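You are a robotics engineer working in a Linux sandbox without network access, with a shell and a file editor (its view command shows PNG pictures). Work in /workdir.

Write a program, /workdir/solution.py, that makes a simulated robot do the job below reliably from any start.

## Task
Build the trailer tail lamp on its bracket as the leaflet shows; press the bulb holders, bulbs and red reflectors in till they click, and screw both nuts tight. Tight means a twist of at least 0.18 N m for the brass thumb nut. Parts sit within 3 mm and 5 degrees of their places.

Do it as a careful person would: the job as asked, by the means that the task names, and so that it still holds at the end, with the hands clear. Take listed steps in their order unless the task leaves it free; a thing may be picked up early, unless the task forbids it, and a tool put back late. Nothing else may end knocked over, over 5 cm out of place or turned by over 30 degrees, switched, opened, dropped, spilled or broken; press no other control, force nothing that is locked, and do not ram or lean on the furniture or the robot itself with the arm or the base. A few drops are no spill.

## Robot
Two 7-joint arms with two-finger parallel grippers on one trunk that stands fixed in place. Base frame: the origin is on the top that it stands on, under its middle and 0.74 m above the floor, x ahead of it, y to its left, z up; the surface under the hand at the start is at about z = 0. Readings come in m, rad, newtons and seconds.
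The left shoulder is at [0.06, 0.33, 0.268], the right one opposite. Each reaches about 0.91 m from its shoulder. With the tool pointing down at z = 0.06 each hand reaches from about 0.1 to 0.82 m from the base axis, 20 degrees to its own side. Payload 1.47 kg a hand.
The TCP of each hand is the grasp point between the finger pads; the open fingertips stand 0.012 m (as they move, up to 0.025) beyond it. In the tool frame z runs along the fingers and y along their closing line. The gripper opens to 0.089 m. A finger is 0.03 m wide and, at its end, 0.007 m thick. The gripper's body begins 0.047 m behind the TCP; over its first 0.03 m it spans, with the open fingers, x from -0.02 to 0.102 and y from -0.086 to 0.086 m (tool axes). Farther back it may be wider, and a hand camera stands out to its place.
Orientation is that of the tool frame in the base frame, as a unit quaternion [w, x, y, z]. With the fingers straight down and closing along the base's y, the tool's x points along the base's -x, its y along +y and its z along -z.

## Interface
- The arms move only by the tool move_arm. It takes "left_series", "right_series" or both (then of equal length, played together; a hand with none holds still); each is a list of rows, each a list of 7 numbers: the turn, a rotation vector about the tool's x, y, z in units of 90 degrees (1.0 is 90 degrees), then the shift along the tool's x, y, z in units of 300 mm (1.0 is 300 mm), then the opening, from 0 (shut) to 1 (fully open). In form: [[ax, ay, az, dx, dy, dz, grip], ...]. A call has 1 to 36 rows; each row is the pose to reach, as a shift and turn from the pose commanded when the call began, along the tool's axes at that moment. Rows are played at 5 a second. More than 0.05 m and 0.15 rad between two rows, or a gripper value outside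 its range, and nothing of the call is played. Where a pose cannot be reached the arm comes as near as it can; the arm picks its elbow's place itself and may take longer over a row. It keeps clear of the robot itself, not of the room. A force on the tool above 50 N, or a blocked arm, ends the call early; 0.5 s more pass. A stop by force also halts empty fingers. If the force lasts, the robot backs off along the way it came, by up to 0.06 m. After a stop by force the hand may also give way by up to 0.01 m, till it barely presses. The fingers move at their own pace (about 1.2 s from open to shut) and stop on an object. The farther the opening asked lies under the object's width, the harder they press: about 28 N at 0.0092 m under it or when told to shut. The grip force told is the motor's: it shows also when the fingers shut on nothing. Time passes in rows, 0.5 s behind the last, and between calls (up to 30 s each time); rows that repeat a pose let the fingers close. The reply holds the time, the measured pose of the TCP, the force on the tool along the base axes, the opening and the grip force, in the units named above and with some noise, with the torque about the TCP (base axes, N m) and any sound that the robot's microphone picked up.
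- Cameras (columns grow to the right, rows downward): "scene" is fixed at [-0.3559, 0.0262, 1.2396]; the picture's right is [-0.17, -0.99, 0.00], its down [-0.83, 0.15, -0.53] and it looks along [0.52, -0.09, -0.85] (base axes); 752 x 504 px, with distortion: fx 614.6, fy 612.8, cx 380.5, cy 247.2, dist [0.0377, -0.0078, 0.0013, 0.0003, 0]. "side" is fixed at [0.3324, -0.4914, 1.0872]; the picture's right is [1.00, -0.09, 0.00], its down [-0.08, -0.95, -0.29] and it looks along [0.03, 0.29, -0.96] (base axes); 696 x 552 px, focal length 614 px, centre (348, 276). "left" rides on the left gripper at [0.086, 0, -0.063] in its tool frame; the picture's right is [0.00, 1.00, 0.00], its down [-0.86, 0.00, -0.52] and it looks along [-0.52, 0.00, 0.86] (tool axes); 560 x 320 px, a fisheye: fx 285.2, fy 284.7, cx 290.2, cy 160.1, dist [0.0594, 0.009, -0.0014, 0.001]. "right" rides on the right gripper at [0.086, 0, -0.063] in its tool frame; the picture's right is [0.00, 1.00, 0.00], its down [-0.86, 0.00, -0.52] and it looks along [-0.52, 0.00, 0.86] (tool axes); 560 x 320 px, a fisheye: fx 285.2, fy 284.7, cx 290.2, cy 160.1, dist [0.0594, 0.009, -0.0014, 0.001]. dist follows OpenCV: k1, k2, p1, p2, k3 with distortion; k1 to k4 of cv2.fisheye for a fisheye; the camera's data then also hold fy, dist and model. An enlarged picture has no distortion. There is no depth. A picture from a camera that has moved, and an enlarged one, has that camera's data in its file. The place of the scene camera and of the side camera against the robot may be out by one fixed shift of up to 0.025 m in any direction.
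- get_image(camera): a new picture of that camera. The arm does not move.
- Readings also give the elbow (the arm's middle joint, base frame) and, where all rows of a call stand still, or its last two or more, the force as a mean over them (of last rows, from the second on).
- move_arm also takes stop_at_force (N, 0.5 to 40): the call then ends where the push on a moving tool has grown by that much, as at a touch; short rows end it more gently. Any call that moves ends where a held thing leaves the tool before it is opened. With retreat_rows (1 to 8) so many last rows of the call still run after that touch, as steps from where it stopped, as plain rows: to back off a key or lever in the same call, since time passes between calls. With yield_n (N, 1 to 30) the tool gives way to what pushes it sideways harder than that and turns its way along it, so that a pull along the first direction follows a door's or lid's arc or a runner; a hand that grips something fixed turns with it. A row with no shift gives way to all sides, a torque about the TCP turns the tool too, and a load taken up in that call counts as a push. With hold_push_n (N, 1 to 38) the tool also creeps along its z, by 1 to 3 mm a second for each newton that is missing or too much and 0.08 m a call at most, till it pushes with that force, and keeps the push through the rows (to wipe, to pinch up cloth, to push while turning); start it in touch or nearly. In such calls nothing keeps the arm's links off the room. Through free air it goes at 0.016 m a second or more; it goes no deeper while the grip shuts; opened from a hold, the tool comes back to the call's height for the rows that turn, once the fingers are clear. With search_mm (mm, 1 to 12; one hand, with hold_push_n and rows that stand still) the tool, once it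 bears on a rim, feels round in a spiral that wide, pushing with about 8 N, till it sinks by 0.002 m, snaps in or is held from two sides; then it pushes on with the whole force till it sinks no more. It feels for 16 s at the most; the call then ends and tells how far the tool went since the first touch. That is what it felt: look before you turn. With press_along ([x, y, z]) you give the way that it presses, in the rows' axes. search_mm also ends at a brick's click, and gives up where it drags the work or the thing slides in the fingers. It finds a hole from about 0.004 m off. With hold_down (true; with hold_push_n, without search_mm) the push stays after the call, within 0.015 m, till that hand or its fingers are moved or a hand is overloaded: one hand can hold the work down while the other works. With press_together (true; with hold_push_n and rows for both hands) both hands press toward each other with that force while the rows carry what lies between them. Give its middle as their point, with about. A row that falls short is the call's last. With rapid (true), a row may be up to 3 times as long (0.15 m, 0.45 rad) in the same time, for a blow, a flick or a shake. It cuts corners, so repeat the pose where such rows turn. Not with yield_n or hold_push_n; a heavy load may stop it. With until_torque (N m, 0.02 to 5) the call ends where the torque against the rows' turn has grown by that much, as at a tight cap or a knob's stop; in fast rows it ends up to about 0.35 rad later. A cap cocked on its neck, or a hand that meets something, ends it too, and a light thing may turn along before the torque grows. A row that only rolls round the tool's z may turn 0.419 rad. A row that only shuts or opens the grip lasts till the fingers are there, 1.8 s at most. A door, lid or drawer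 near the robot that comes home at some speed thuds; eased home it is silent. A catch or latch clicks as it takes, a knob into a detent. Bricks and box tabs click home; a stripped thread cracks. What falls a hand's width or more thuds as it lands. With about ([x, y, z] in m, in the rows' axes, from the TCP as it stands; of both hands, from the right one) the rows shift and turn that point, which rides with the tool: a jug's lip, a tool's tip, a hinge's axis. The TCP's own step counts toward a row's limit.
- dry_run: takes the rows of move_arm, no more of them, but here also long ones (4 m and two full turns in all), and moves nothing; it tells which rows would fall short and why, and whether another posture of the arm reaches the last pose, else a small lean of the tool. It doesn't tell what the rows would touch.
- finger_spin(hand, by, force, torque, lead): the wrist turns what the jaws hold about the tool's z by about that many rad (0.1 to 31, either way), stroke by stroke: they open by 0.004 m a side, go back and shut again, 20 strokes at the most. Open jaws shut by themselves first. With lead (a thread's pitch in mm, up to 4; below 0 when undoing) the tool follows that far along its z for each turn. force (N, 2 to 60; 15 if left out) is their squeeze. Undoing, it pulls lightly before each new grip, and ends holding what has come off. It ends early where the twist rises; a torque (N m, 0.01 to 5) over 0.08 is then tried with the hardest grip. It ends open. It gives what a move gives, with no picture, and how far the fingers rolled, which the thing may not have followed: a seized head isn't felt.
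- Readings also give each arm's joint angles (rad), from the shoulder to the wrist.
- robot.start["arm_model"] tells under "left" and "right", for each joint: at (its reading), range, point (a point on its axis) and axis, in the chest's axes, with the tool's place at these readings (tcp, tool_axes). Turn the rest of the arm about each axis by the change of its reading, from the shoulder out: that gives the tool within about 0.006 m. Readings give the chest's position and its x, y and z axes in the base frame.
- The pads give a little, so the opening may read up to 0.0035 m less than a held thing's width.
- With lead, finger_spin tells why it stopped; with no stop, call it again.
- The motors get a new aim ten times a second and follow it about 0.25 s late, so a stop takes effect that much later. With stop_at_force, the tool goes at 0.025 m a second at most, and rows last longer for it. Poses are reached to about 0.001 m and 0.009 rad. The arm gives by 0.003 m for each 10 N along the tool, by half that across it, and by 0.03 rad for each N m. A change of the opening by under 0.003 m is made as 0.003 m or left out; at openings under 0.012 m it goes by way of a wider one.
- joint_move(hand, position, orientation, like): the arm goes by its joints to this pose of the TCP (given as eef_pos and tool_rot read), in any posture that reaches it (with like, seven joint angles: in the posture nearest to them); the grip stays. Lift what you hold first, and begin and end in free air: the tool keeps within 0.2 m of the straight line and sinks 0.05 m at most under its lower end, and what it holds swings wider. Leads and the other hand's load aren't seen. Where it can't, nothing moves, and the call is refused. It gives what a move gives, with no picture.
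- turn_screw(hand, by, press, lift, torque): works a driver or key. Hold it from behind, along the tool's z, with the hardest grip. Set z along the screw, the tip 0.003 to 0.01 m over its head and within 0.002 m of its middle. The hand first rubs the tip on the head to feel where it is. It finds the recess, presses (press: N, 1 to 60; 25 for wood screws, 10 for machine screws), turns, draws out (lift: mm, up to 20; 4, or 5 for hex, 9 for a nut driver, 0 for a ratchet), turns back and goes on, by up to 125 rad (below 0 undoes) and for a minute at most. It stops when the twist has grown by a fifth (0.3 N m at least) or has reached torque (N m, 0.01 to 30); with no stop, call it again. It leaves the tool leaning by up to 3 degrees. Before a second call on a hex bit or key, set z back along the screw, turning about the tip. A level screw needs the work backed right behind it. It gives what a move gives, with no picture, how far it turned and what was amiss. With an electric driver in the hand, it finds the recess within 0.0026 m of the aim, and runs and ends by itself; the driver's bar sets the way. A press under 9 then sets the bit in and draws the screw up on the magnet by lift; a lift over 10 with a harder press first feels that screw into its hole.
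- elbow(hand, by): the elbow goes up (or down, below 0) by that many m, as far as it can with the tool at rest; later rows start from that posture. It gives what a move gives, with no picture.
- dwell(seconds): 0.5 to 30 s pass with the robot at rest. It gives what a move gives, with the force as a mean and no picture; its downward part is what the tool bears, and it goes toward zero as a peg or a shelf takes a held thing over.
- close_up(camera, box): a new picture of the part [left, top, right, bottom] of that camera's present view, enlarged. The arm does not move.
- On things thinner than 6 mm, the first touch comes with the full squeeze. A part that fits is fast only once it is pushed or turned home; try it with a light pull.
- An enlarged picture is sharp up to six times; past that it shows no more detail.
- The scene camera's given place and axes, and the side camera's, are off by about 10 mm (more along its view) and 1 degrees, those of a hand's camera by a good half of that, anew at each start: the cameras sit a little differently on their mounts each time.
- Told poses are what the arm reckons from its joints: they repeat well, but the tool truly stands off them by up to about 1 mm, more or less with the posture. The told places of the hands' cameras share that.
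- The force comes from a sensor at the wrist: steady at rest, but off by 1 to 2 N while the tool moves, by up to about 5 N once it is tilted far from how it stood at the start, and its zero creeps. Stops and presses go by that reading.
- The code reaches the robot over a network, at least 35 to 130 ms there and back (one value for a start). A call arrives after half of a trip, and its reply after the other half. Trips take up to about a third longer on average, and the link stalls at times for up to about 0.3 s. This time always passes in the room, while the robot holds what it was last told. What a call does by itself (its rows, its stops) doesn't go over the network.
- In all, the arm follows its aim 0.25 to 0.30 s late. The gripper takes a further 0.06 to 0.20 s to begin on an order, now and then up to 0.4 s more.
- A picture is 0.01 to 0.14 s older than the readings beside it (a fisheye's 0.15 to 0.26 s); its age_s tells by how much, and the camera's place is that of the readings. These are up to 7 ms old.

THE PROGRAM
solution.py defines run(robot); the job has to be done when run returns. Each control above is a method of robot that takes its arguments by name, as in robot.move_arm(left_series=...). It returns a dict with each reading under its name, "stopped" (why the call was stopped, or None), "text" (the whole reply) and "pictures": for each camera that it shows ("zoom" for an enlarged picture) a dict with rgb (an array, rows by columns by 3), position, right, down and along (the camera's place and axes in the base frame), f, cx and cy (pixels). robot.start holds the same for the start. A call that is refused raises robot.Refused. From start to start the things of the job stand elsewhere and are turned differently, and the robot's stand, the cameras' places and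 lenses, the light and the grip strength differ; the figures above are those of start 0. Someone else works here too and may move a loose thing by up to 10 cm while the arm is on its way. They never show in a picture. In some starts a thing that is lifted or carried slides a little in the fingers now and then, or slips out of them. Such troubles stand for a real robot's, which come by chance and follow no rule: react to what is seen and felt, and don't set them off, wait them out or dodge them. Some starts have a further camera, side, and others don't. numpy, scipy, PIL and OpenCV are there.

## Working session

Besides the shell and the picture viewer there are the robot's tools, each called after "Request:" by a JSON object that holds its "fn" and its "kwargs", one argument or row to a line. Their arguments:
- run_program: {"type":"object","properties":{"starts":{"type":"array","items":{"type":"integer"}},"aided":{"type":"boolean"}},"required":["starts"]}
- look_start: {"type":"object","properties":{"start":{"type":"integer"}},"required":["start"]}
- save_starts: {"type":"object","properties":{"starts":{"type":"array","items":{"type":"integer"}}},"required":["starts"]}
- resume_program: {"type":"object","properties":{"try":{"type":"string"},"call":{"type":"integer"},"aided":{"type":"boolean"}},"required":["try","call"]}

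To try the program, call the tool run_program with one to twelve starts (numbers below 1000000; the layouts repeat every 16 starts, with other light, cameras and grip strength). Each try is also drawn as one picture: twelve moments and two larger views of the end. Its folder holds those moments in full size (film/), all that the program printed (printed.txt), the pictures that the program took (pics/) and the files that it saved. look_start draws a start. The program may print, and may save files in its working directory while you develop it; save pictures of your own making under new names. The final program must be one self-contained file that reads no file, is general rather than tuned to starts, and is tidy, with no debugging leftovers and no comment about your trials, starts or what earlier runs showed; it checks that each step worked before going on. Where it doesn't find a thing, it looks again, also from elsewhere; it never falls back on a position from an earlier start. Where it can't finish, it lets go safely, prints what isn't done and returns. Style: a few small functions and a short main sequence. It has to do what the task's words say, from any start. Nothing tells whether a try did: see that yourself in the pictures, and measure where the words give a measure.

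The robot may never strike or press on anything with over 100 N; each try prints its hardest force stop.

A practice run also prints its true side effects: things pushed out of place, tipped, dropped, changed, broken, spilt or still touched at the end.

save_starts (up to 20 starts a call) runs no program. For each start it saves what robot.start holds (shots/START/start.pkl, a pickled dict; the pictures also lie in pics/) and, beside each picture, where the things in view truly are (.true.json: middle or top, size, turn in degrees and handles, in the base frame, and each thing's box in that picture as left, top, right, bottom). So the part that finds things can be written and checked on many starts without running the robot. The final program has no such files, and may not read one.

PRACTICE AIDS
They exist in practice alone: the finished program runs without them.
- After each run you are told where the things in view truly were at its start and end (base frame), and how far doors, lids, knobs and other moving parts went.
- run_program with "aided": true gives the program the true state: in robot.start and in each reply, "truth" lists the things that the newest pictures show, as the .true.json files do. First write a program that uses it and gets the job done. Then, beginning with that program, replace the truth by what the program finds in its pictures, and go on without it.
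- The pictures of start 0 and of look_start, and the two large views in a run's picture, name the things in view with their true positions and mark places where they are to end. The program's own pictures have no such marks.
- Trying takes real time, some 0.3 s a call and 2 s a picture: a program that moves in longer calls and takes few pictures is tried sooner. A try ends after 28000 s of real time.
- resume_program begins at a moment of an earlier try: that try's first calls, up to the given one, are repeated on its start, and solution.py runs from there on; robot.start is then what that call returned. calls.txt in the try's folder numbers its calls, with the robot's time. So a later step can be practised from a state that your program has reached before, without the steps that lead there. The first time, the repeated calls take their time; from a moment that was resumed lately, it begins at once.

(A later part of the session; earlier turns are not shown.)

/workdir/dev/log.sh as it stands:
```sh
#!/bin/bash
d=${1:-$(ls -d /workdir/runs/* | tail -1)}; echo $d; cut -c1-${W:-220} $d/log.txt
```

```bash
cd /workdir; W=480 dev/log.sh | grep -v "^  \[[0-9]*\] [0-9]*s move_ r  p.*w0.01[0-9]* $"
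```

```text
/workdir/runs/019_start1
  [1] 2s joint l  p[0.4964,0.2547,0.4869] F[0.1,0.0,-0.1] w0.0889 
  [2] 4s joint l  p[0.322,0.4316,0.6203] F[0.5,0.2,-0.4] w0.0889 
  [3] 6s joint l  p[0.3288,0.477,0.6917] F[0.0,0.0,-0.3] w0.0889 
  [4] 9s joint r  p[0.329,-0.4768,0.6919] F[-1.2,-0.2,-0.3] w0.0889 
[[-1.2225 -0.528   0.7     2.7657 -2.6937 -0.8472  2.6355]
 [ 0.7412 -0.529  -0.7     2.7662  2.6931 -0.8477 -2.3255]
 [-1.2224 -0.5277  0.7     2.7655 -2.6939 -0.8471  1.8358]
 [-1.2223 -0.5282  0.7     2.7658 -2.6936 -0.8473 -2.8476]
 [ 0.7416 -0.5292 -0.7     2.7663  2.693  -0.8478 -1.525 ]] [0 0 1 2 2] [[0.026  0.0359 0.0947]
 [0.026  0.0377 0.0947]
 [0.026  0.0432 0.0947]
 [0.026  0.0432 0.0947]
 [0.026  0.0431 0.0947]]
  [6] joint_move REFUSED it found no way there; nothing moved {'position': [0.552, -0.451, 0.636], 'like': [0.13, -0.515, -0.352, 2.035, 1.34, 0.425, -1.158]}
  [7] 13s joint r  p[0.3391,-0.5123,0.6109] F[-0.7,0.1,-0.4] w0.0164 
  [8] 15s joint r  p[0.552,-0.4762,0.5674] F[-1.5,1.4,-0.9] w0.0164 
  [9] 17s joint r  p[0.4918,-0.4825,0.3037] F[-1.8,0.5,-1.0] w0.0164 
  [10] 18s joint r  p[0.2199,-0.37,0.12] F[0.3,0.0,-0.1] w0.0164 
go True [ 0.768 -0.546 -0.714  2.773  2.67  -0.855 -2.288]
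[ 0.789 -0.501 -0.752  2.789  2.662 -0.794 -2.292]
yaw 1.2 [ 1.295 -0.97  -1.021  2.88   2.25  -1.121 -2.901]
yaw -1.2 [ 0.693 -0.45  -0.691  2.777  2.724 -0.768 -1.187]
[ 0.929 -0.833 -0.845  2.861  2.443 -1.03  -2.061]
dry 0 0 0.043 right hand would fall short: row 15, 16, 17, 18, 19, 20, 21, 22, 23, 24, 25, 26, 27, 28, 29, 30 (row 15: the arm would meet the robot's body; short by 0.006 m and 0.0 rad; no clear posture reaches the last pose from here)
dry 0 -0.2 0.043 right hand would fall short: row 18, 19, 20, 21, 22, 23, 24, 25, 26, 27, 28, 29, 30 (row 18: the arm would meet the robot's body; short by 0.005 m and 0.017 rad; no clear posture reaches the last pose from here)
dry 1.57 0 0.043 right hand would fall short: row 18, 19, 20, 21, 22, 23, 24, 25, 26, 27, 28, 29, 30 (row 18: the arm would meet the robot's body; short by 0.005 m and 0.07 rad; no clear posture reaches the last pose from here)
dry 0 0 0.09 right hand would fall short: row 20, 21, 22, 23, 24, 25, 26, 27, 28, 29, 30 (row 20: the arm would meet the robot's body; short by 0.004 m and 0.0 rad; no clear posture reaches the last pose from here)
dry 0 -0.4 0.043 right hand would fall short: row 25, 26, 27, 28, 29, 30 (row 25: the arm would meet the robot's body; short by 0.005 m and 0.017 rad; no clear posture reaches the last pose from here)
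dry 0.8 0 0.043 right hand would fall short: row 15, 16, 17, 18, 19, 20, 21, 22, 23, 24, 25, 26, 27, 28, 29, 30 (row 15: the arm would meet the robot's body; short by 0.006 m and 0.052 rad; no clear posture reaches the last pose from here)
  [15] 30s move_ r  p[0.1706,-0.376,0.103] F[0.1,-0.2,0.1] w0.0164 right hand out of reach,approached as far as the arm can: row 2 (row 2: the arm would meet the robot's body; short by 0.007 m and 0.0 rad)
  [16] 31s move_ r  p[0.1705,-0.376,0.0866] F[-0.2,0.0,0.0] w0.0164 right hand out of reach,approached as far as the arm can: row 1 (row 1: the arm would meet the robot's body; short by 0.008 m and 0.0 rad)
move 0.012 0 [ 5.0206 -2.0086 36.5692] [ 0.0016 -0.0024 -0.0032] [ 0.885 -0.829 -0.789  3.012  2.426 -0.923 -1.974] [[ 0.0259 -0.0067  0.0612]]
  [17] 32s move_ r  p[0.1704,-0.3761,0.1174] F[0.1,0.1,0.0] w0.0164 right hand out of reach,approached as far as the arm can: row 2 (row 2: the arm would meet the robot's body; short by 0.016 m and 0.0 rad)
  [18] 33s move_ r  p[0.1706,-0.3759,0.1163] F[-0.1,0.1,0.1] w0.0164 right hand out of reach,approached as far as the arm can: row 1 (row 1: the arm would meet the robot's body; short by 0.02 m and 0.0 rad)
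  [19] 34s move_ r  p[0.1695,-0.3758,0.0871] F[-0.1,-0.1,-0.1] w0.0164 right hand out of reach,approached as far as the arm can: row 2 (row 2: the arm would meet the robot's body; short by 0.021 m and 0.0 rad)
move 0.006 0 [ 9.5575 -4.12   37.0692] [ 0.002  -0.0004 -0.0032] [ 0.922 -0.871 -0.806  3.021  2.4   -0.956 -1.927] [[ 0.0267 -0.0077  0.0618]]
  [20] 35s move_ r  p[0.1701,-0.3762,0.1156] F[-0.2,0.3,-0.3] w0.0164 right hand out of reach,approached as far as the arm can: row 2 (row 2: the arm would meet the robot's body; short by 0.018 m and 0.0 rad)
  [21] 36s move_ r  p[0.1702,-0.3762,0.1156] F[-0.2,0.2,-0.4] w0.0164 right hand out of reach,approached as far as the arm can: row 1 (row 1: the arm would meet the robot's body; short by 0.021 m and 0.0 rad)
  [22] 37s move_ r  p[0.1703,-0.3763,0.0869] F[-0.4,-0.2,0.0] w0.0164 right hand out of reach,approached as far as the arm can: row 2 (row 2: the arm would meet the robot's body; short by 0.021 m and 0.0 rad)
move 0 0 [15.8944 -6.9315 36.8692] [ 0.0016 -0.0024 -0.0032] [ 0.948 -0.894 -0.822  3.025  2.381 -0.974 -1.899] [[ 0.0263 -0.0076  0.0616]]
  [23] 38s move_ r  p[0.17,-0.3765,0.1162] F[-0.3,-0.1,0.1] w0.0164 right hand out of reach,approached as far as the arm can: row 2 (row 2: the arm would meet the robot's body; short by 0.018 m and 0.0 rad)
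move 0 -0.2 [15.1944 -6.3315 -4.2308] [ 0.005   0.0014 -0.0017] [ 1.283 -0.735 -1.353  2.906  2.281 -0.871 -1.957] [[0.0093 0.0165 0.0185]]
  [28] 42s move_ r  p[0.1625,-0.3732,0.0752] F[0.1,0.1,0.1] w0.0164 right hand out of reach,approached as far as the arm can: row 1 (row 1: the arm would meet the robot's body; short by 0.004 m and 0.0 rad)
move -0.008 -0.2 [15.477  -6.9134 25.1692] [ 0.005   0.0014 -0.0017] [ 1.155 -0.812 -1.169  2.911  2.381 -0.99  -1.993] [[0.0337 0.0089 0.048 ]]
lean -0.3 [] 
lean -0.5 [[-0.3958 -0.7195  0.      3.0174 -0.      1.3435 -0.0004]
 [-0.9969 -0.8736  0.7     2.9976  0.4038  1.4393 -0.4077]
 [ 0.2055 -0.8735 -0.7     2.9975 -0.4038  1.4394  0.4069]] [[0.0496 0.0002 0.0719]
 [0.0496 0.0002 0.0719]
 [0.0496 0.0002 0.0719]]
  [31] 47s joint r  p[0.4483,-0.3668,0.3047] F[-1.6,1.0,-1.1] w0.0164 
  [32] 49s joint r  p[0.1801,-0.3391,0.1367] F[0.3,0.1,0.0] w0.0164 
  [33] joint_move REFUSED it found no way there; nothing moved {'position': [0.154, -0.369, 0.1], 'like': [-0.396, -0.719, 0.0, 3.017, -0.0, 1.343, -0.0]}
  [34] 50s joint r  p[0.1803,-0.339,0.1769] F[0.0,0.6,-0.3] w0.0164 
  [35] joint_move REFUSED it found no way there; nothing moved {'position': [0.154, -0.369, 0.1], 'like': [-0.396, -0.719, 0.0, 3.017, -0.0, 1.343, -0.0]}
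go False
  miss [-0.0498 -0.1754 -0.0204]
  [38] 55s joint r  p[0.3287,-0.4768,0.6922] F[-1.0,0.2,-0.9] w0.0164 
  [39] 57s move_ l  p[0.3285,0.4763,0.6923] F[0.0,0.4,0.0] w0.0363 
left [ 0.2205 -0.2494  0.    ] [ 1.3007  0.5584  0.      1.6198 -0.0002  0.9635 -2.6263] [0.0715 0.     0.0855]
  [40] 58s joint l  p[0.3054,0.4104,0.6936] F[-0.5,0.0,0.1] w0.0363 
  [41] 61s joint l  p[0.5308,0.0929,0.4656] F[-0.2,0.3,-0.2] w0.0363 
  [42] 63s joint l  p[0.2202,-0.249,0.1101] F[0.0,0.1,0.5] w0.0363 
go True
left [ 0.2205 -0.3114  0.    ] [ 1.3258  0.7822  0.      1.2469 -0.0002  1.1127 -2.6012] [ 0.0335 -0.0096  0.0855]
  [43] 64s joint l  p[0.2203,-0.3109,0.1099] F[-0.2,0.4,-0.2] w0.0363 
go True
left [ 0.2204 -0.3694  0.    ] [ 1.1941  1.2714  0.7     0.4582 -0.6646  1.5122 -0.8727] [ 0.023  -0.0024  0.0855]
  [44] 67s joint l  p[0.3796,-0.199,0.1122] F[-0.1,0.2,-0.1] w0.0363 
  [45] 70s joint l  p[0.3156,-0.3835,0.1462] F[0.0,0.1,0.0] w0.0363 
  [46] 71s joint l  p[0.2179,-0.3713,0.1097] F[0.0,0.4,0.0] w0.0363 
go True
```

```bash
cd /workdir; wc -l src/*.py dev/*.py; cat src/10_geometry.py src/20_robot.py
```

```text
   165 src/10_geometry.py
   103 src/20_robot.py
   217 src/30_motion.py
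   118 src/40_looking.py
   220 src/50_shapes.py
   117 src/60_seeing.py
   193 src/70_world.py
   145 src/80_planning.py
   173 src/85_handling.py
    76 src/89_main.py
    73 dev/ba.py
    55 dev/base0.py
    38 dev/data.py
   102 dev/devtools.py
    30 dev/e1.py
    19 dev/e10.py
    35 dev/e11.py
    29 dev/e2.py
    28 dev/e3.py
    24 dev/e4.py
    36 dev/e5.py
    19 dev/e6.py
    39 dev/e7.py
    19 dev/e8.py
    24 dev/e9.py
     7 dev/ed.py
    91 dev/exp_common.py
     4 dev/lib.py
    27 dev/mock.py
   142 dev/p1.py
    11 dev/sheet.py
    14 dev/t1.py
     8 dev/t10.py
    11 dev/t11.py
    27 dev/t12.py
    14 dev/t13.py
    17 dev/t14.py
    14 dev/t15.py
    11 dev/t16.py
    10 dev/t17.py
    15 dev/t2.py
    38 dev/t20.py
    15 dev/t21.py
    18 dev/t22.py
    13 dev/t23.py
    18 dev/t24.py
    10 dev/t25.py
     6 dev/t3.py
    17 dev/t4.py
    26 dev/t5.py
    11 dev/t6.py
    34 dev/t7.py
    24 dev/t8.py
     6 dev/t9.py
    32 dev/tune.py
    54 dev/util.py
  2842 total
import itertools
from dataclasses import dataclass, field
from functools import cached_property, lru_cache

import cv2
import numpy as np
from scipy.sparse.csgraph import dijkstra
from scipy.spatial.transform import Rotation

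UP = np.array([0.0, 0.0, 1.0])
FULL_OPEN = 0.089


class Trouble(Exception):
    """A step did not work out."""


class Slipped(Trouble):
    """The held part has left the fingers."""


# ---------------------------------------------------------------- geometry

def unit(v):
    return v / (np.linalg.norm(v, axis=-1, keepdims=True) + 1e-12)


def turn(vector):
    return Rotation.from_rotvec(vector).as_matrix()


def turn_vector(matrix):
    return Rotation.from_matrix(matrix).as_rotvec()


def heading(v):
    return np.arctan2(v[1], v[0])


def level(yaw):
    return np.stack([np.cos(yaw), np.sin(yaw), 0.0 * yaw], -1)


def around(count):
    return np.arange(count) * 2 * np.pi / count


def grid(xs, ys, step, z=0.0):
    x, y = np.meshgrid(np.arange(xs[0], xs[1] + 1e-9, step), np.arange(ys[0], ys[1] + 1e-9, step))
    return np.c_[x.ravel(), y.ravel(), np.full(x.size, z)]


@dataclass
class Pose:
    """A frame: its origin p and its axes as the columns of R."""
    p: np.ndarray
    R: np.ndarray = field(default_factory=lambda: np.eye(3))

    def __matmul__(self, other):
        if isinstance(other, Pose):
            return Pose(self @ other.p, self.R @ other.R)
        return np.asarray(other) @ self.R.T + self.p

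    def inverse(self):
        return Pose(-self.p @ self.R, self.R.T)

    def shifted(self, by):
        return Pose(self.p + by, self.R)

    def nudged(self, change):
        """Shifted by change[:3] and turned about its origin by change[3:], both in the parent's axes."""
        return Pose(self.p + change[:3], turn(change[3:]) @ self.R)

    def spun(self, angle):
        """Turned about its own z."""
        return Pose(self.p, self.R @ turn(UP * angle))

    @property
    def yaw(self):
        return heading(self.R[:, 0])

    @property
    def tilt(self):
        return np.arccos(np.clip(self.R[2, 2], -1.0, 1.0))


def lies(pose):
    return abs(pose.R[2, 2]) < 0.8


def upright(p, yaw=0.0):
    return Pose(np.array(p, float), turn(UP * yaw))


def downward(p, yaw, lean=0.0):
    """Tool pose with its camera toward yaw; a lean above 0 points the fingers that way too."""
    return Pose(np.array(p, float), turn(UP * yaw) @ np.diag([1.0, -1.0, -1.0]) @ turn([0.0, lean, 0.0]))


@dataclass
class Block:
    """An obstacle: a box of given half sizes, grown sideways by a radius."""
    pose: Pose
    half: tuple
    radius: float = 0.0

    def distance(self, points):
        d = np.abs((points - self.pose.p) @ self.pose.R) - self.half
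        flat = np.maximum(d[..., :2], 0.0)
        side = np.hypot(flat[..., 0], flat[..., 1]) + np.minimum(d[..., :2].max(-1), 0.0) - self.radius
        return np.hypot(np.maximum(side, 0.0), np.maximum(d[..., 2], 0.0)) + np.minimum(np.maximum(side, d[..., 2]), 0.0)

    @cached_property
    def faces(self):
        """Outward normals of planes that enclose the block, and how far they lie from its middle."""
        normals = np.r_[level(around(24 if self.radius else 4)), [UP, -UP]]
        return normals @ self.pose.R.T, np.abs(normals) @ self.half + 0.99 * self.radius * (normals[:, 2] == 0)

    def hides(self, eye, points, margin=0.0):
        """Which points lie behind the block, grown by a margin, as seen from the eye."""
        normals, limits = self.faces
        rate = normals @ (points - eye).T + 1e-12
        reach = (limits + margin - normals @ (eye - self.pose.p))[:, None] / rate
        return np.where(rate < 0, reach, 0.0).max(0) < np.where(rate > 0, reach, 1.0).min(0, initial=1.0)


def block(frame, xs, ys, zs, radius=0.0):
    span = np.array([xs, ys, zs], float)
    return Block(frame @ Pose(span.mean(1)), np.ptp(span, axis=1) / 2, radius)


def post(p, radius, height):
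    return block(upright(p), (0, 0), (0, 0), (0, height), radius)


def gap(balls, blocks):
    """Least distance from each set of balls (..., n, [x y z r]) to the blocks, 0.1 m at most."""
    least = np.full(balls.shape[:-2], 0.1)
    for b in blocks:
        near = np.abs(balls[..., :3] - b.pose.p).max(-1) - balls[..., 3] < np.linalg.norm(b.half) + b.radius + 0.1
        if near.any():
            d = np.full(near.shape, 0.1)
            d[near] = b.distance(balls[near][:, :3]) - balls[near][:, 3]
            least = np.minimum(least, d.min(-1))
    return least


def ball_gap(balls, others):
    """Least distance from each set of balls to another set (one for all, or one each)."""
    d = np.linalg.norm(balls[..., :, None, :3] - others[..., None, :, :3], axis=-1)
    return (d - balls[..., :, None, 3] - others[..., None, :, 3]).min((-1, -2))


def ball_row(a, b, radius, count):
    return [[*p, radius] for p in np.linspace(a, b, count)]


def balls_hide(balls, eye, points):
    """Which points lie behind any of the balls, as seen from the eye."""
    centres, sight = balls[:, :3] - eye, points - eye
    ranges = np.linalg.norm(centres, axis=1)
    behind = np.linalg.norm(sight, axis=1, keepdims=True) > ranges - balls[:, 3]
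    return ((unit(sight) @ centres.T > np.sqrt(np.maximum(ranges ** 2 - balls[:, 3] ** 2, 0.0))) & behind).any(1)


# ---------------------------------------------------------------- the robot's shape and kinematics

def tip_reach(opening):
    """How far the fingertips stand beyond the TCP."""
    return np.sqrt(0.055 ** 2 - (0.0355 - (FULL_OPEN - opening) / 2) ** 2) - 0.030


def hand_balls(opening):
    """The gripper, its camera and the wrist as balls in the tool frame."""
    tip, half, k = tip_reach(opening), opening / 2, opening / FULL_OPEN
    balls = [[0.088, 0, -0.075, 0.022], [0.055, 0, -0.11, 0.014], [-0.04, 0, -0.1, 0.024]]
    balls += ball_row([0, -0.028, -0.07], [0, 0.028, -0.07], 0.026, 3)
    balls += ball_row([0, -0.02, -0.11], [0, 0.02, -0.11], 0.034, 2)
    balls += ball_row([0, 0, -0.15], [0, 0, -0.255], 0.046, 4)
    for s in (-1, 1):
        balls += ball_row([-0.0115, s * (half + 0.0035), tip - 0.0035], [0.0115, s * (half + 0.0035), tip - 0.0035], 0.0038, 5)
        for back in (0.016, 0.028, 0.04):
            balls += ball_row([-0.009, s * (half + 0.0065), tip - back], [0.009, s * (half + 0.0065), tip - back], 0.0072, 3)
        balls += ball_row([0, s * (half + 0.011), tip - 0.046], [0, s * (0.048 + 0.03 * k), -0.036 - 0.031 * k], 0.011, 3)
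    return np.array(balls)


def robot_blocks():
    """The parts of the robot that stand still: the mast and the feet of the arms."""
    origin = upright([0, 0, 0])
    blocks = [post([0, 0, 0], 0.05, 0.085), block(origin, (-0.115, 0.075), (-0.035, 0.035), (0.085, 0.11)),
              block(Pose(np.array([0, 0, 0.11]), turn([0, -0.272, 0])), (0, 0), (0, 0), (0, 0.65), 0.02),
              block(origin, (-0.2, -0.06), (-0.09, 0.09), (0.74, 0.92))]
    for y in (-0.33, 0.33):
        blocks += [post([0.06, y, 0], 0.064, 0.012), post([0.06, y, 0], 0.047, 0.2),
                   block(upright([0.06, y, 0]), (-0.085, 0), (-0.025, 0.025), (0.015, 0.055))]
    return blocks


class Chain:
    """Kinematics of one arm, for many postures at once."""

    def __init__(self, model, chest):
        self.at, (self.low, self.high) = np.array(model["at"]), np.array(model["range"]).T
        self.points, self.axes = np.array(model["point"]) + chest, unit(np.array(model["axis"]))
        self.tool = Pose(np.array(model["tcp"]) + chest, Rotation.from_matrix(np.array(model["tool_axes"]).T).as_matrix())
        self.shoulder, self.sense = self.points[0], np.sign(self.axes[0, 2])
        shoulder, _, upper, elbow, wrist = self.points[:5]
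        fore = wrist + self.axes[4] * ((elbow - wrist) @ self.axes[4])
        self.links = [(0, ball_row(shoulder - 0.03 * self.axes[1], shoulder + 0.03 * self.axes[1], 0.062, 2)),
                      (1, ball_row(shoulder * 0.7 + upper * 0.3, upper * 0.8 + shoulder * 0.2, 0.062, 3)),
                      (2, [[*elbow, 0.08]]),
                      (3, ball_row(fore * 0.8 + wrist * 0.2, fore * 0.2 + wrist * 0.8, 0.056, 4)),
                      (4, [[*wrist, 0.058]])]

    def motions(self, q):
        """How each link has moved from the model's posture: turns (n, 7, 3, 3) and shifts (n, 7, 3)."""
        R, t, turns, shifts = np.eye(3), np.zeros(3), [], []
        for point, axis, angle in zip(self.points, self.axes, (q - self.at).T):
            step = turn(angle[:, None] * axis)
            t = t + (R @ (point - step @ point)[..., None])[..., 0]
            R = R @ step
            turns.append(R)
            shifts.append(t)
        return np.stack(turns, 1), np.stack(shifts, 1)

    def poses(self, q):
        turns, shifts = self.motions(q)
        return [Pose(t, R) @ self.tool for R, t in zip(turns[:, 6], shifts[:, 6])]

    def balls(self, q, carried):
        """The arm's balls, followed by those given in the tool frame, for each posture."""
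        R, t = self.motions(q)
        groups = self.links + [(6, np.c_[self.tool @ carried[:, :3], carried[:, 3]])]
        link = np.concatenate([[k] * len(b) for k, b in groups])
        rest = np.concatenate([b for _, b in groups])
        centres = np.einsum("nkij,kj->nki", R[:, link], rest[:, :3]) + t[:, link]
        return np.concatenate([centres, np.broadcast_to(rest[:, 3:], centres.shape[:2] + (1,))], -1)

    def solve(self, poses, q):
        """Postures for the tool poses, from the guesses q and with their third joint kept; and which are true."""
        p, R, q = np.array([a.p for a in poses]), np.array([a.R for a in poses]), np.array(q, float)
        for _ in range(30):
            turns, shifts = self.motions(q)
            tcp = turns[:, 6] @ self.tool.p + shifts[:, 6]
            miss = np.c_[p - tcp, 0.3 * turn_vector(R @ (turns[:, 6] @ self.tool.R).transpose(0, 2, 1))]
            axes = np.einsum("nkij,kj->nki", turns, self.axes)
            points = np.einsum("nkij,kj->nki", turns, self.points) + shifts
            J = np.concatenate([np.cross(axes, tcp[:, None] - points), 0.3 * axes], -1)
            J[:, 2] = 0.0
            step = (J @ np.linalg.solve(J.transpose(0, 2, 1) @ J + 1e-4 * np.eye(6), miss[..., None]))[..., 0]
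            if np.abs(step).max() < 1e-5:
                break
            q += step / np.maximum(1.0, np.abs(step).max(1, keepdims=True) / 0.5)
            q[:, 6] = (q[:, 6] + np.pi) % (2 * np.pi) - np.pi
            q[:, :6] = np.clip(q[:, :6], self.low[:6] + 0.06, self.high[:6] - 0.06)
        return q, (np.linalg.norm(miss, axis=1) < 5e-4) & (np.abs(q[:, 6]) < self.high[6] - 0.12)

    def guesses(self, pose, swivels):
        """Rough elbow-up postures for a tool pose; close to the arm's foot, also with the wrist turned over."""
        wrist = pose.p - 0.2 * pose.R[:, 2] - self.shoulder
        base, roll = self.sense * heading(wrist), self.sense * (heading(wrist) - pose.yaw)
        found = [[base - 0.7 * s, -0.1, s, 2.0, 0.0, 1.1, roll] for s in swivels]
        if np.hypot(*wrist[:2]) < 0.23:
            found += [[base - s, -0.25, s, 2.8, -2.9 * np.sign(s), -0.55, roll + np.pi] for s in swivels if s]
        return found
```

```bash
cd /workdir; cat src/30_motion.py src/40_looking.py
```

```text
# ---------------------------------------------------------------- moving the arms

JOINT_WEIGHTS = np.array([1.0, 1.0, 1.0, 1.0, 0.7, 0.7, 0.35])
ON_THE_WAY = np.array([0.015, 0.004, 0.05])  # room kept from things, from the robot and from the table


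class Cell:
    """The robot, its newest readings and what is known to stand around it."""

    def __init__(self, robot):
        self.robot, self.reading, self.random = robot, robot.start, np.random.default_rng(0)
        self.own, self.keep_out, self.lamp, self.parts, self.hunches, self.clicks = robot_blocks(), {}, None, [], [], 0
        self.arms = [Arm(self, "left"), Arm(self, "right")]

    def call(self, control, **arguments):
        reply = getattr(self.robot, control)(**arguments)
        if "left_eef_pos" in reply:
            self.reading = reply
        self.clicks += any(line.startswith("heard") and ("snap" in line or "click" in line) for line in reply["text"].splitlines())
        return reply

    def blocks(self, but=()):
        """The blocks of all things whose places are known."""
        return [b for part in self.parts if part.pose and part not in but for b in part.kind.shape.blocks(part.pose)]


class Arm:
    """One arm. Once it has a rest posture, it waits there whenever the other arm works."""

    def __init__(self, cell, name):
        self.cell, self.name, start = cell, name, cell.robot.start
        self.chain = Chain(start["arm_model"][name], np.array(start["chest position"]))
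        self.camera_error, self.asked, self.aim = Pose(np.zeros(3)), FULL_OPEN, self.pose
        self.load, self.in_hand, self.rest, self.resting, self.shunned = None, None, None, False, np.full((1, 7), 9.0)

    def read(self, what):
        return np.array(self.cell.reading[f"{self.name}_{what}"])

    @property
    def other(self):
        return self.cell.arms[self.name == "left"]

    @property
    def pose(self):
        return Pose(self.read("eef_pos"), Rotation.from_quat(np.roll(self.read("tool_rot"), -1)).as_matrix())

    @property
    def opening(self):
        return float(np.clip(self.read("gripper_width"), 0.0, FULL_OPEN))

    @property
    def joints(self):
        return self.read("joint angles")

    @property
    def force(self):
        return self.read("mean force" if f"{self.name}_mean force" in self.cell.reading else "contact_force")

    def carried(self):
        """The balls of the hand and of what it holds, in the tool frame."""
        hand = hand_balls(self.opening)
        return hand if self.load is None else np.r_[hand, self.load.kind.shape.balls(self.in_hand)]

    def clearance(self, q, carried, but=()):
        """For each posture, the room that is left to the things around, to the robot itself and to the table."""
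        tcp = len(self.chain.balls(q[:1], carried)[0])
        balls = self.chain.balls(q, np.r_[carried, np.zeros((1, 4))])
        balls, tcp = balls[:, :tcp], balls[:, tcp, :2]
        waiting = self.other.joints if self.other.rest is None else self.other.rest
        other = self.other.chain.balls(waiting[None], hand_balls(FULL_OPEN))[0]
        big = balls[0, :, 3] > 0.02
        robot = [gap(balls[:, 2:], self.cell.own), ball_gap(balls[:, big], other[other[:, 3] > 0.02]) - 0.048,
                 ball_gap(balls[:, 10:][:, big[10:]], balls[:, :4]) + 0.01]
        robot += [np.linalg.norm(tcp - arm.chain.shoulder[:2], axis=1) - 0.102 for arm in self.cell.arms]
        things = gap(balls, [*self.cell.blocks(but), *self.cell.keep_out.values()])
        return np.c_[things, np.min(robot, 0), (balls[..., 2] - balls[..., 3]).min(1)]

    def postures(self, poses, swivels=(0.0, 0.7, -0.7)):
        """The postures that reach the poses, and the number of the pose that each belongs to."""
        numbers, rough = zip(*[(k, q) for k, pose in enumerate(poses) for q in self.chain.guesses(pose, swivels)])
        q, true = self.chain.solve([poses[k] for k in numbers], rough)
        return q[true], np.array(numbers)[true]

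    def awkwardness(self, q):
        """A cost for postures that are twisted, folded, stretched, near a stop or like one that could not be reached."""
        to_stop = np.minimum(q - self.chain.low, self.chain.high - q).min(1)
        like_shunned = np.clip(1 - np.linalg.norm((q[:, None] - self.shunned) * JOINT_WEIGHTS, axis=2) / 0.8, 0, 1).sum(1)
        folded = np.maximum(0, q[:, 3] - 2.8) * np.maximum(0, q[:, 5] - 0.6)
        return (0.3 * np.abs(q[:, 2]) + 0.05 * q[:, 4] ** 2 + 15 * folded + np.maximum(0, 0.9 - q[:, 3])
                + 2 * np.maximum(0, 0.3 - to_stop) + 4 * like_shunned)

    def distance(self, q):
        return np.linalg.norm((q - self.joints) * JOINT_WEIGHTS, axis=1)

    def waypoints(self, ends):
        """Clear postures to pass through between two ends: above and near them, and scattered over the table."""
        random, foot = self.cell.random, self.chain.shoulder * [1, 1, 0]
        raised = [(pose.shifted(UP * z), q) for pose, q in zip(self.chain.poses(ends), ends) for z in (0.04, 0.08, 0.15, 0.25)]
        spots = [downward(foot + level(a) * r + UP * (0.11 + 0.4 * z ** 2), a + roll)
                 for a, r, z, roll in random.uniform([-2.6, 0.22, 0.0, -2.6], [2.6, 0.6, 1.0, 2.6], (120, 4))]
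        q = np.r_[self.chain.solve(*zip(*raised))[0], self.postures(spots, (0.0,))[0],
                  np.repeat(ends, 40, 0) + random.normal(0, 0.2, (80, 7)) + [0, -0.1, 0, 0, 0, 0.1, 0]]
        q = q[((q > self.chain.low + 0.05) & (q < self.chain.high - 0.05)).all(1)]
        return q[(self.clearance(q, self.carried()) > ON_THE_WAY + 0.005).all(1)]

    def route(self, goal, direct=True):
        """Postures that lead to the goal with nothing in between, or None. A load is kept low."""
        carried, nodes = self.carried(), np.array([self.joints, goal])
        ends = self.clearance(nodes, carried)

        def free(a, b):
            steps = np.linspace(nodes[a], nodes[b], 3 + int(np.abs(nodes[a] - nodes[b]) @ JOINT_WEIGHTS / 0.06))
            need = np.min([ON_THE_WAY] + [np.minimum(0.8 * ends[k], ends[k]) - 0.002 for k in (a, b) if k < 2], 0)
            return (self.clearance(steps, carried) > need).all()

        if direct and free(0, 1):
            return [goal]
        nodes = np.r_[nodes, self.waypoints(nodes)]
        height = np.array([pose.p[2] for pose in self.chain.poses(nodes)]) * (4.0 if self.load else 0.0)
        cost = (np.linalg.norm((nodes[:, None] - nodes) * JOINT_WEIGHTS, axis=2) + 0.3) * (1 + height[:, None] + height)
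        cost[0, 1], checked = 0.0, set()
        for _ in range(250):
            before, way = dijkstra(cost, indices=0, return_predecessors=True)[1], [1]
            while way[0] > 0:
                way.insert(0, before[way[0]])
            if way[0] < 0:
                break
            for a, b in zip(way, way[1:]):
                if (a, b) not in checked and not free(a, b):
                    cost[a, b] = cost[b, a] = 0.0
                    break
                checked.add((a, b))
            else:
                return list(nodes[way[1:]])
        return None

    def swing(self, goal):
        """Go by the joints to a posture, in legs on which the tool runs nearly straight."""
        path = np.array([pose.p for pose in self.chain.poses(np.linspace(self.joints, goal, 9))])
        if np.abs(path - np.linspace(path[0], path[-1], 9)).max() > 0.09 or path[:, 2].min() < path[[0, -1], 2].min() - 0.025:
            self.swing((self.joints + goal) / 2)
            return self.swing(goal)
        pose = self.chain.poses(goal[None])[0]
        reply = self.cell.call("joint_move", hand=self.name, position=pose.p.tolist(), like=goal.tolist(),
                               orientation=np.roll(Rotation.from_matrix(pose.R).as_quat(), 1).tolist())
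        self.resting = False
        if self.heed(reply, pose)["stopped"]:
            raise Trouble(f"the {self.name} arm was stopped on its way")

    def travel(self, goal, tries=2):
        """Go to a posture round whatever is in the way; False where there is no way."""
        if self.other.rest is not None and not self.other.resting:
            self.other.park()
        for attempt in range(tries):
            way = self.route(goal, direct=attempt == 0)
            try:
                for node in way or []:
                    self.swing(node)
            except self.cell.robot.Refused:
                continue
            if way:
                return True
        self.shunned = np.r_[self.shunned, [goal]]
        return False

    def park(self):
        if not self.travel(self.rest, tries=5):
            raise Trouble(f"the {self.name} arm finds no way out of the other's way")
        self.resting = True

    def choose_rest(self):
        """Settle on a raised posture to wait in, turned away from the other arm as far as there is room."""
        outward = np.sign(self.chain.shoulder[1]) * self.chain.sense
        q = np.array([[outward * a, -0.5, 0.0, 1.3, 0.0, 1.7, 0.0] for a in np.arange(-0.5, 0.6, 0.1)])
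        free = np.logical_and.accumulate(self.clearance(q, self.carried())[:, 0] > 0.04)
        self.rest = q[max(free.sum() - 1, 0)]
        self.park()

    def heed(self, reply, goal):
        """Keep track of where the arm was sent, and notice when its load is gone."""
        self.aim = self.pose if reply["stopped"] or goal is None else goal
        if self.load and (self.opening < self.load.kind.grip.width / 2 or "left the tool" in (reply["stopped"] or "")):
            raise Slipped(f"the {self.load} slipped out of the fingers")
        return reply

    def rows(self, goal, step):
        shift, spin = (goal.p - self.aim.p) @ self.aim.R, turn_vector(self.aim.R.T @ goal.R)
        count = int(min(32, max(np.linalg.norm(shift) / step, np.linalg.norm(spin) / 0.12))) + 1
        return [[*(spin * k / (np.pi / 2)), *(shift * k / 0.3), self.asked / FULL_OPEN] for k in np.arange(1, count + 1) / count]

    def move(self, goal, step=0.03, linger=0, **options):
        """Go straight to a pose, in rows of about the given length."""
        rows = self.rows(goal, step)
        reply = self.cell.call("move_arm", **{self.name + "_series": np.array(rows + rows[-1:] * linger).tolist()}, **options)
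        return self.heed(reply, None if "hold_push_n" in options else goal)

    def home_in(self, goal):
        """Go straight to a pose and take out what the arm misses it by."""
        self.move(goal, 0.012)
        for _ in range(2):
            miss = np.r_[goal.p - self.pose.p, turn_vector(goal.R @ self.pose.R.T)]
            if np.linalg.norm(miss * [1, 1, 0.5, 0.05, 0.05, 0.1]) > 0.0004:
                self.move(self.aim.nudged(miss))

    def feel(self, by, force=3.5, step=0.002):
        """Move slowly by a shift; True where the tool touched something on the way."""
        return bool(self.move(self.aim.shifted(by), step, stop_at_force=force)["stopped"])

    def push(self, force, seconds, **options):
        """Press straight down with a force, for a while."""
        return self.move(self.aim, linger=int(5 * seconds), hold_push_n=force, press_along=(-UP @ self.aim.R).tolist(), **options)

    def set_fingers(self, opening):
        self.asked = float(np.clip(opening, 0.0, FULL_OPEN))
        return self.move(self.aim, linger=1)


# ---------------------------------------------------------------- taking pictures

COLOURS = {  # ranges of hue, of saturation, of brightness against the table's and against that nearby
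    "red": ((-20, 14), (0.38, 2)), "orange": ((18, 41), (0.5, 2)), "brass": ((39, 62), (0.3, 2)), "blue": ((195, 235), (0.22, 2)),
    "wood": ((22, 46), (0.22, 0.66)), "plain": (None, (-1, 0.35)), "dark": (None, (-1, 0.35), (-1, 0.82)),
    "pale": (None, (-1, 0.25), (0.88, 9)), "white": (None, (-1, 0.28), (0.9, 9), (1.06, 9))}
CAMERA = Pose(np.array([0.086, 0.0, -0.063]), turn([0.0, -0.543, 0.0]) @ turn([0.0, 0.0, np.pi / 2]))


class View:
    """An enlarged picture from a hand's camera, round a point and some angle to each side of it."""

    def __init__(self, arm, point, angle):
        cell, lens = arm.cell, arm.cell.robot.start["pictures"][arm.name]
        x, y, z = (arm.pose @ CAMERA).inverse() @ point
        off = np.arctan2(np.hypot(x, y), z)
        middle = [lens["cx"], lens["cy"]] + lens["f"] * off * (1 + lens["dist"][0] * off ** 2) * unit(np.array([x, y]))
        size, half = np.array(lens["rgb"].shape[1::-1]), lens["f"] * angle * np.array([1.0, 0.6])
        middle = np.clip(middle, half, size - half)
        cell.call("dwell", seconds=0.5)
        picture = cell.call("close_up", camera=arm.name, box=np.r_[middle - half, middle + half].astype(int).tolist())["pictures"]["zoom"]
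        self.arm, self.point, self.rgb, self.f = arm, point, np.asarray(picture["rgb"], np.uint8), picture["f"]
        self.centre = np.array([picture["cx"], picture["cy"]]) - 0.5
        axes = np.array([picture["right"], picture["down"], picture["along"]]).T
        self.told, self.tool = Pose(np.array(picture["position"]), Rotation.from_matrix(axes).as_matrix()), arm.pose
        self.balls = np.concatenate([a.chain.balls(a.joints[None], hand_balls(a.opening)[a is arm:])[0] for a in cell.arms])
        self.develop()

    def develop(self):
        """Take out the colour cast, and work out the slopes in units of the picture's grain."""
        smooth = cv2.GaussianBlur(np.float32(self.rgb), (0, 0), 0.9)
        some = smooth[::4, ::4].reshape(-1, 3)
        grey = some[(np.ptp(some, axis=1) < 0.22 * some.max(1)) & (some.max(1) > 70)]
        smooth = smooth / np.median(grey if len(grey) > 100 else some + 1, 0)
        hue, saturation, brightness = cv2.split(cv2.cvtColor(smooth, cv2.COLOR_RGB2HSV))
        self.scale = self.f / np.linalg.norm(self.point - self.camera.p)
        coarse = cv2.resize(np.uint8(np.clip(brightness * 100, 1, 255)), None, None, *[min(1.0, 200 / self.scale)] * 2, cv2.INTER_AREA)
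        nearby = cv2.resize(np.float32(cv2.medianBlur(coarse, 17)), hue.shape[::-1]) / 100
        self.tones = [(hue + 60) % 360 - 60, saturation, brightness, brightness / nearby]
        slopes = np.gradient(smooth, axis=(1, 0))
        grain = 0.004 + 2.5 * np.median(np.linalg.norm(slopes[0][::3, ::3], axis=2))
        self.slopes = [slope / np.float32(grain) for slope in slopes]

    @lru_cache(20)
    def colour(self, name):
        """For each pixel, how far it is of a colour (0 to 1). A mirror has none, but is "busy" with edges."""
        if name == "busy":
            edgy = np.float32(np.abs(self.grain(1.0)) > 0.4)
            return np.clip(4 * cv2.GaussianBlur(edgy, (0, 0), 0.005 * self.scale), 0, 1) * self.colour("plain")
        within = [np.minimum(tone - span[0], span[1] - tone) / soft
                  for tone, span, soft in zip(self.tones, COLOURS[name], (6, 0.12, 0.15, 0.1)) if span]
        return np.clip(0.5 + np.min(within, 0), 0, 1)

    @lru_cache(8)
    def grain(self, blur):
        """For each pixel, the doubled direction across the edges near it, as a complex number of size 0 to 1."""
        gx, gy = self.slopes
        xx, yy, xy = (cv2.GaussianBlur(np.einsum("ijk,ijk->ij", a, b), (0, 0), blur) for a, b in ((gx, gx), (gy, gy), (gx, gy)))
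        return np.pad(((xx - yy + 2j * xy) / (xx + yy + 1.0))[1:-1, 1:-1], 1)

    @property
    def camera(self):
        return self.told @ self.arm.camera_error

    def pixels(self, points):
        local = self.camera.inverse() @ points
        return local[..., :2] / np.maximum(local[..., 2:], 1e-3) * self.f + self.centre

    def look_up(self, image, points, offsets=np.zeros((1, 3))):
        """The values of an image at each point plus each offset."""
        camera = self.camera
        x, y, z = np.float32(camera.inverse() @ points).T[:, :, None] + np.float32(offsets @ camera.R).T[:, None]
        scale, (cx, cy) = np.float32(self.f) / np.maximum(z, 1e-3), np.float32(self.centre + 0.5)
        height, width = image.shape
        return image.take(np.int32(np.clip(y * scale + cy, 0, height - 1)) * width + np.int32(np.clip(x * scale + cx, 0, width - 1)))

    def rays(self, pixels):
        return np.c_[(pixels - self.centre) / self.f, np.ones(len(pixels))] @ self.camera.R.T

    def sees(self, points, blocks=(), margin=0.0):
        """Which points are in the picture and hidden neither by the robot nor by the blocks."""
        pixels, eye = self.pixels(points), self.camera.p
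        seen = ((pixels > 2) & (pixels < np.array(self.rgb.shape[1::-1]) - 3)).all(1)
        seen[seen] = ~balls_hide(self.balls + [0, 0, 0, margin / 3], eye, points[seen])
        for b in [*self.arm.cell.own, *blocks]:
            seen[seen] = ~b.hides(eye, points[seen], margin)
        return seen


def viewpoints(arm, point, distance, slant, yaws):
    """Clear postures from which the arm's camera sees a point, each with a cost."""
    sight = CAMERA.R @ unit(np.array([0.0, -0.12, 1.0]))
    tools = [downward([0, 0, 0], yaw, lean) for yaw in yaws for lean in (-0.35, 0.0, 0.3, 0.6, 0.9, 1.2)]
    tools = [t.shifted(point - t @ (CAMERA.p + sight * distance)) for t in tools]
    q, k = arm.postures(tools)
    if not len(q):
        return []
    carried, blocks = arm.carried(), arm.cell.own + arm.cell.blocks()
    clear = (arm.clearance(q, carried) > ON_THE_WAY + [0.01, 0.01, 0.01]).all(1)
    found = []
    for posture, tool, balls in zip(q[clear], np.array(tools)[k[clear]], arm.chain.balls(q, carried[1:])[clear]):
        eye, spots = tool @ CAMERA.p, point + np.r_[level(around(4)) * 0.02, [UP * 0]] + UP * 0.045
        hidden = np.any([balls_hide(balls, eye, spots)] + [b.hides(eye, spots) for b in blocks], 0).mean()
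        cost = 3 * hidden + 2 * abs(np.arccos(unit(eye - point)[2]) - slant) + 0.7 * arm.resting
        found.append((cost + 0.1 * arm.distance(posture[None])[0] + 0.7 * arm.awkwardness(posture[None])[0], arm, posture))
    return found


def look_at(arms, point, distance, angle, slant=0.3, yaws=around(12), whim=0.0):
    """Take a picture of a point from some distance; with a whim, from a less obvious side."""
    found = [f for arm in arms for f in viewpoints(arm, point, distance, slant, yaws)]
    found.sort(key=lambda f: f[0] + whim * f[1].cell.random.random())
    for _, arm, posture in found[:4]:
        if arm.travel(posture, tries=1):
            return View(arm, point, angle)
    return None
```

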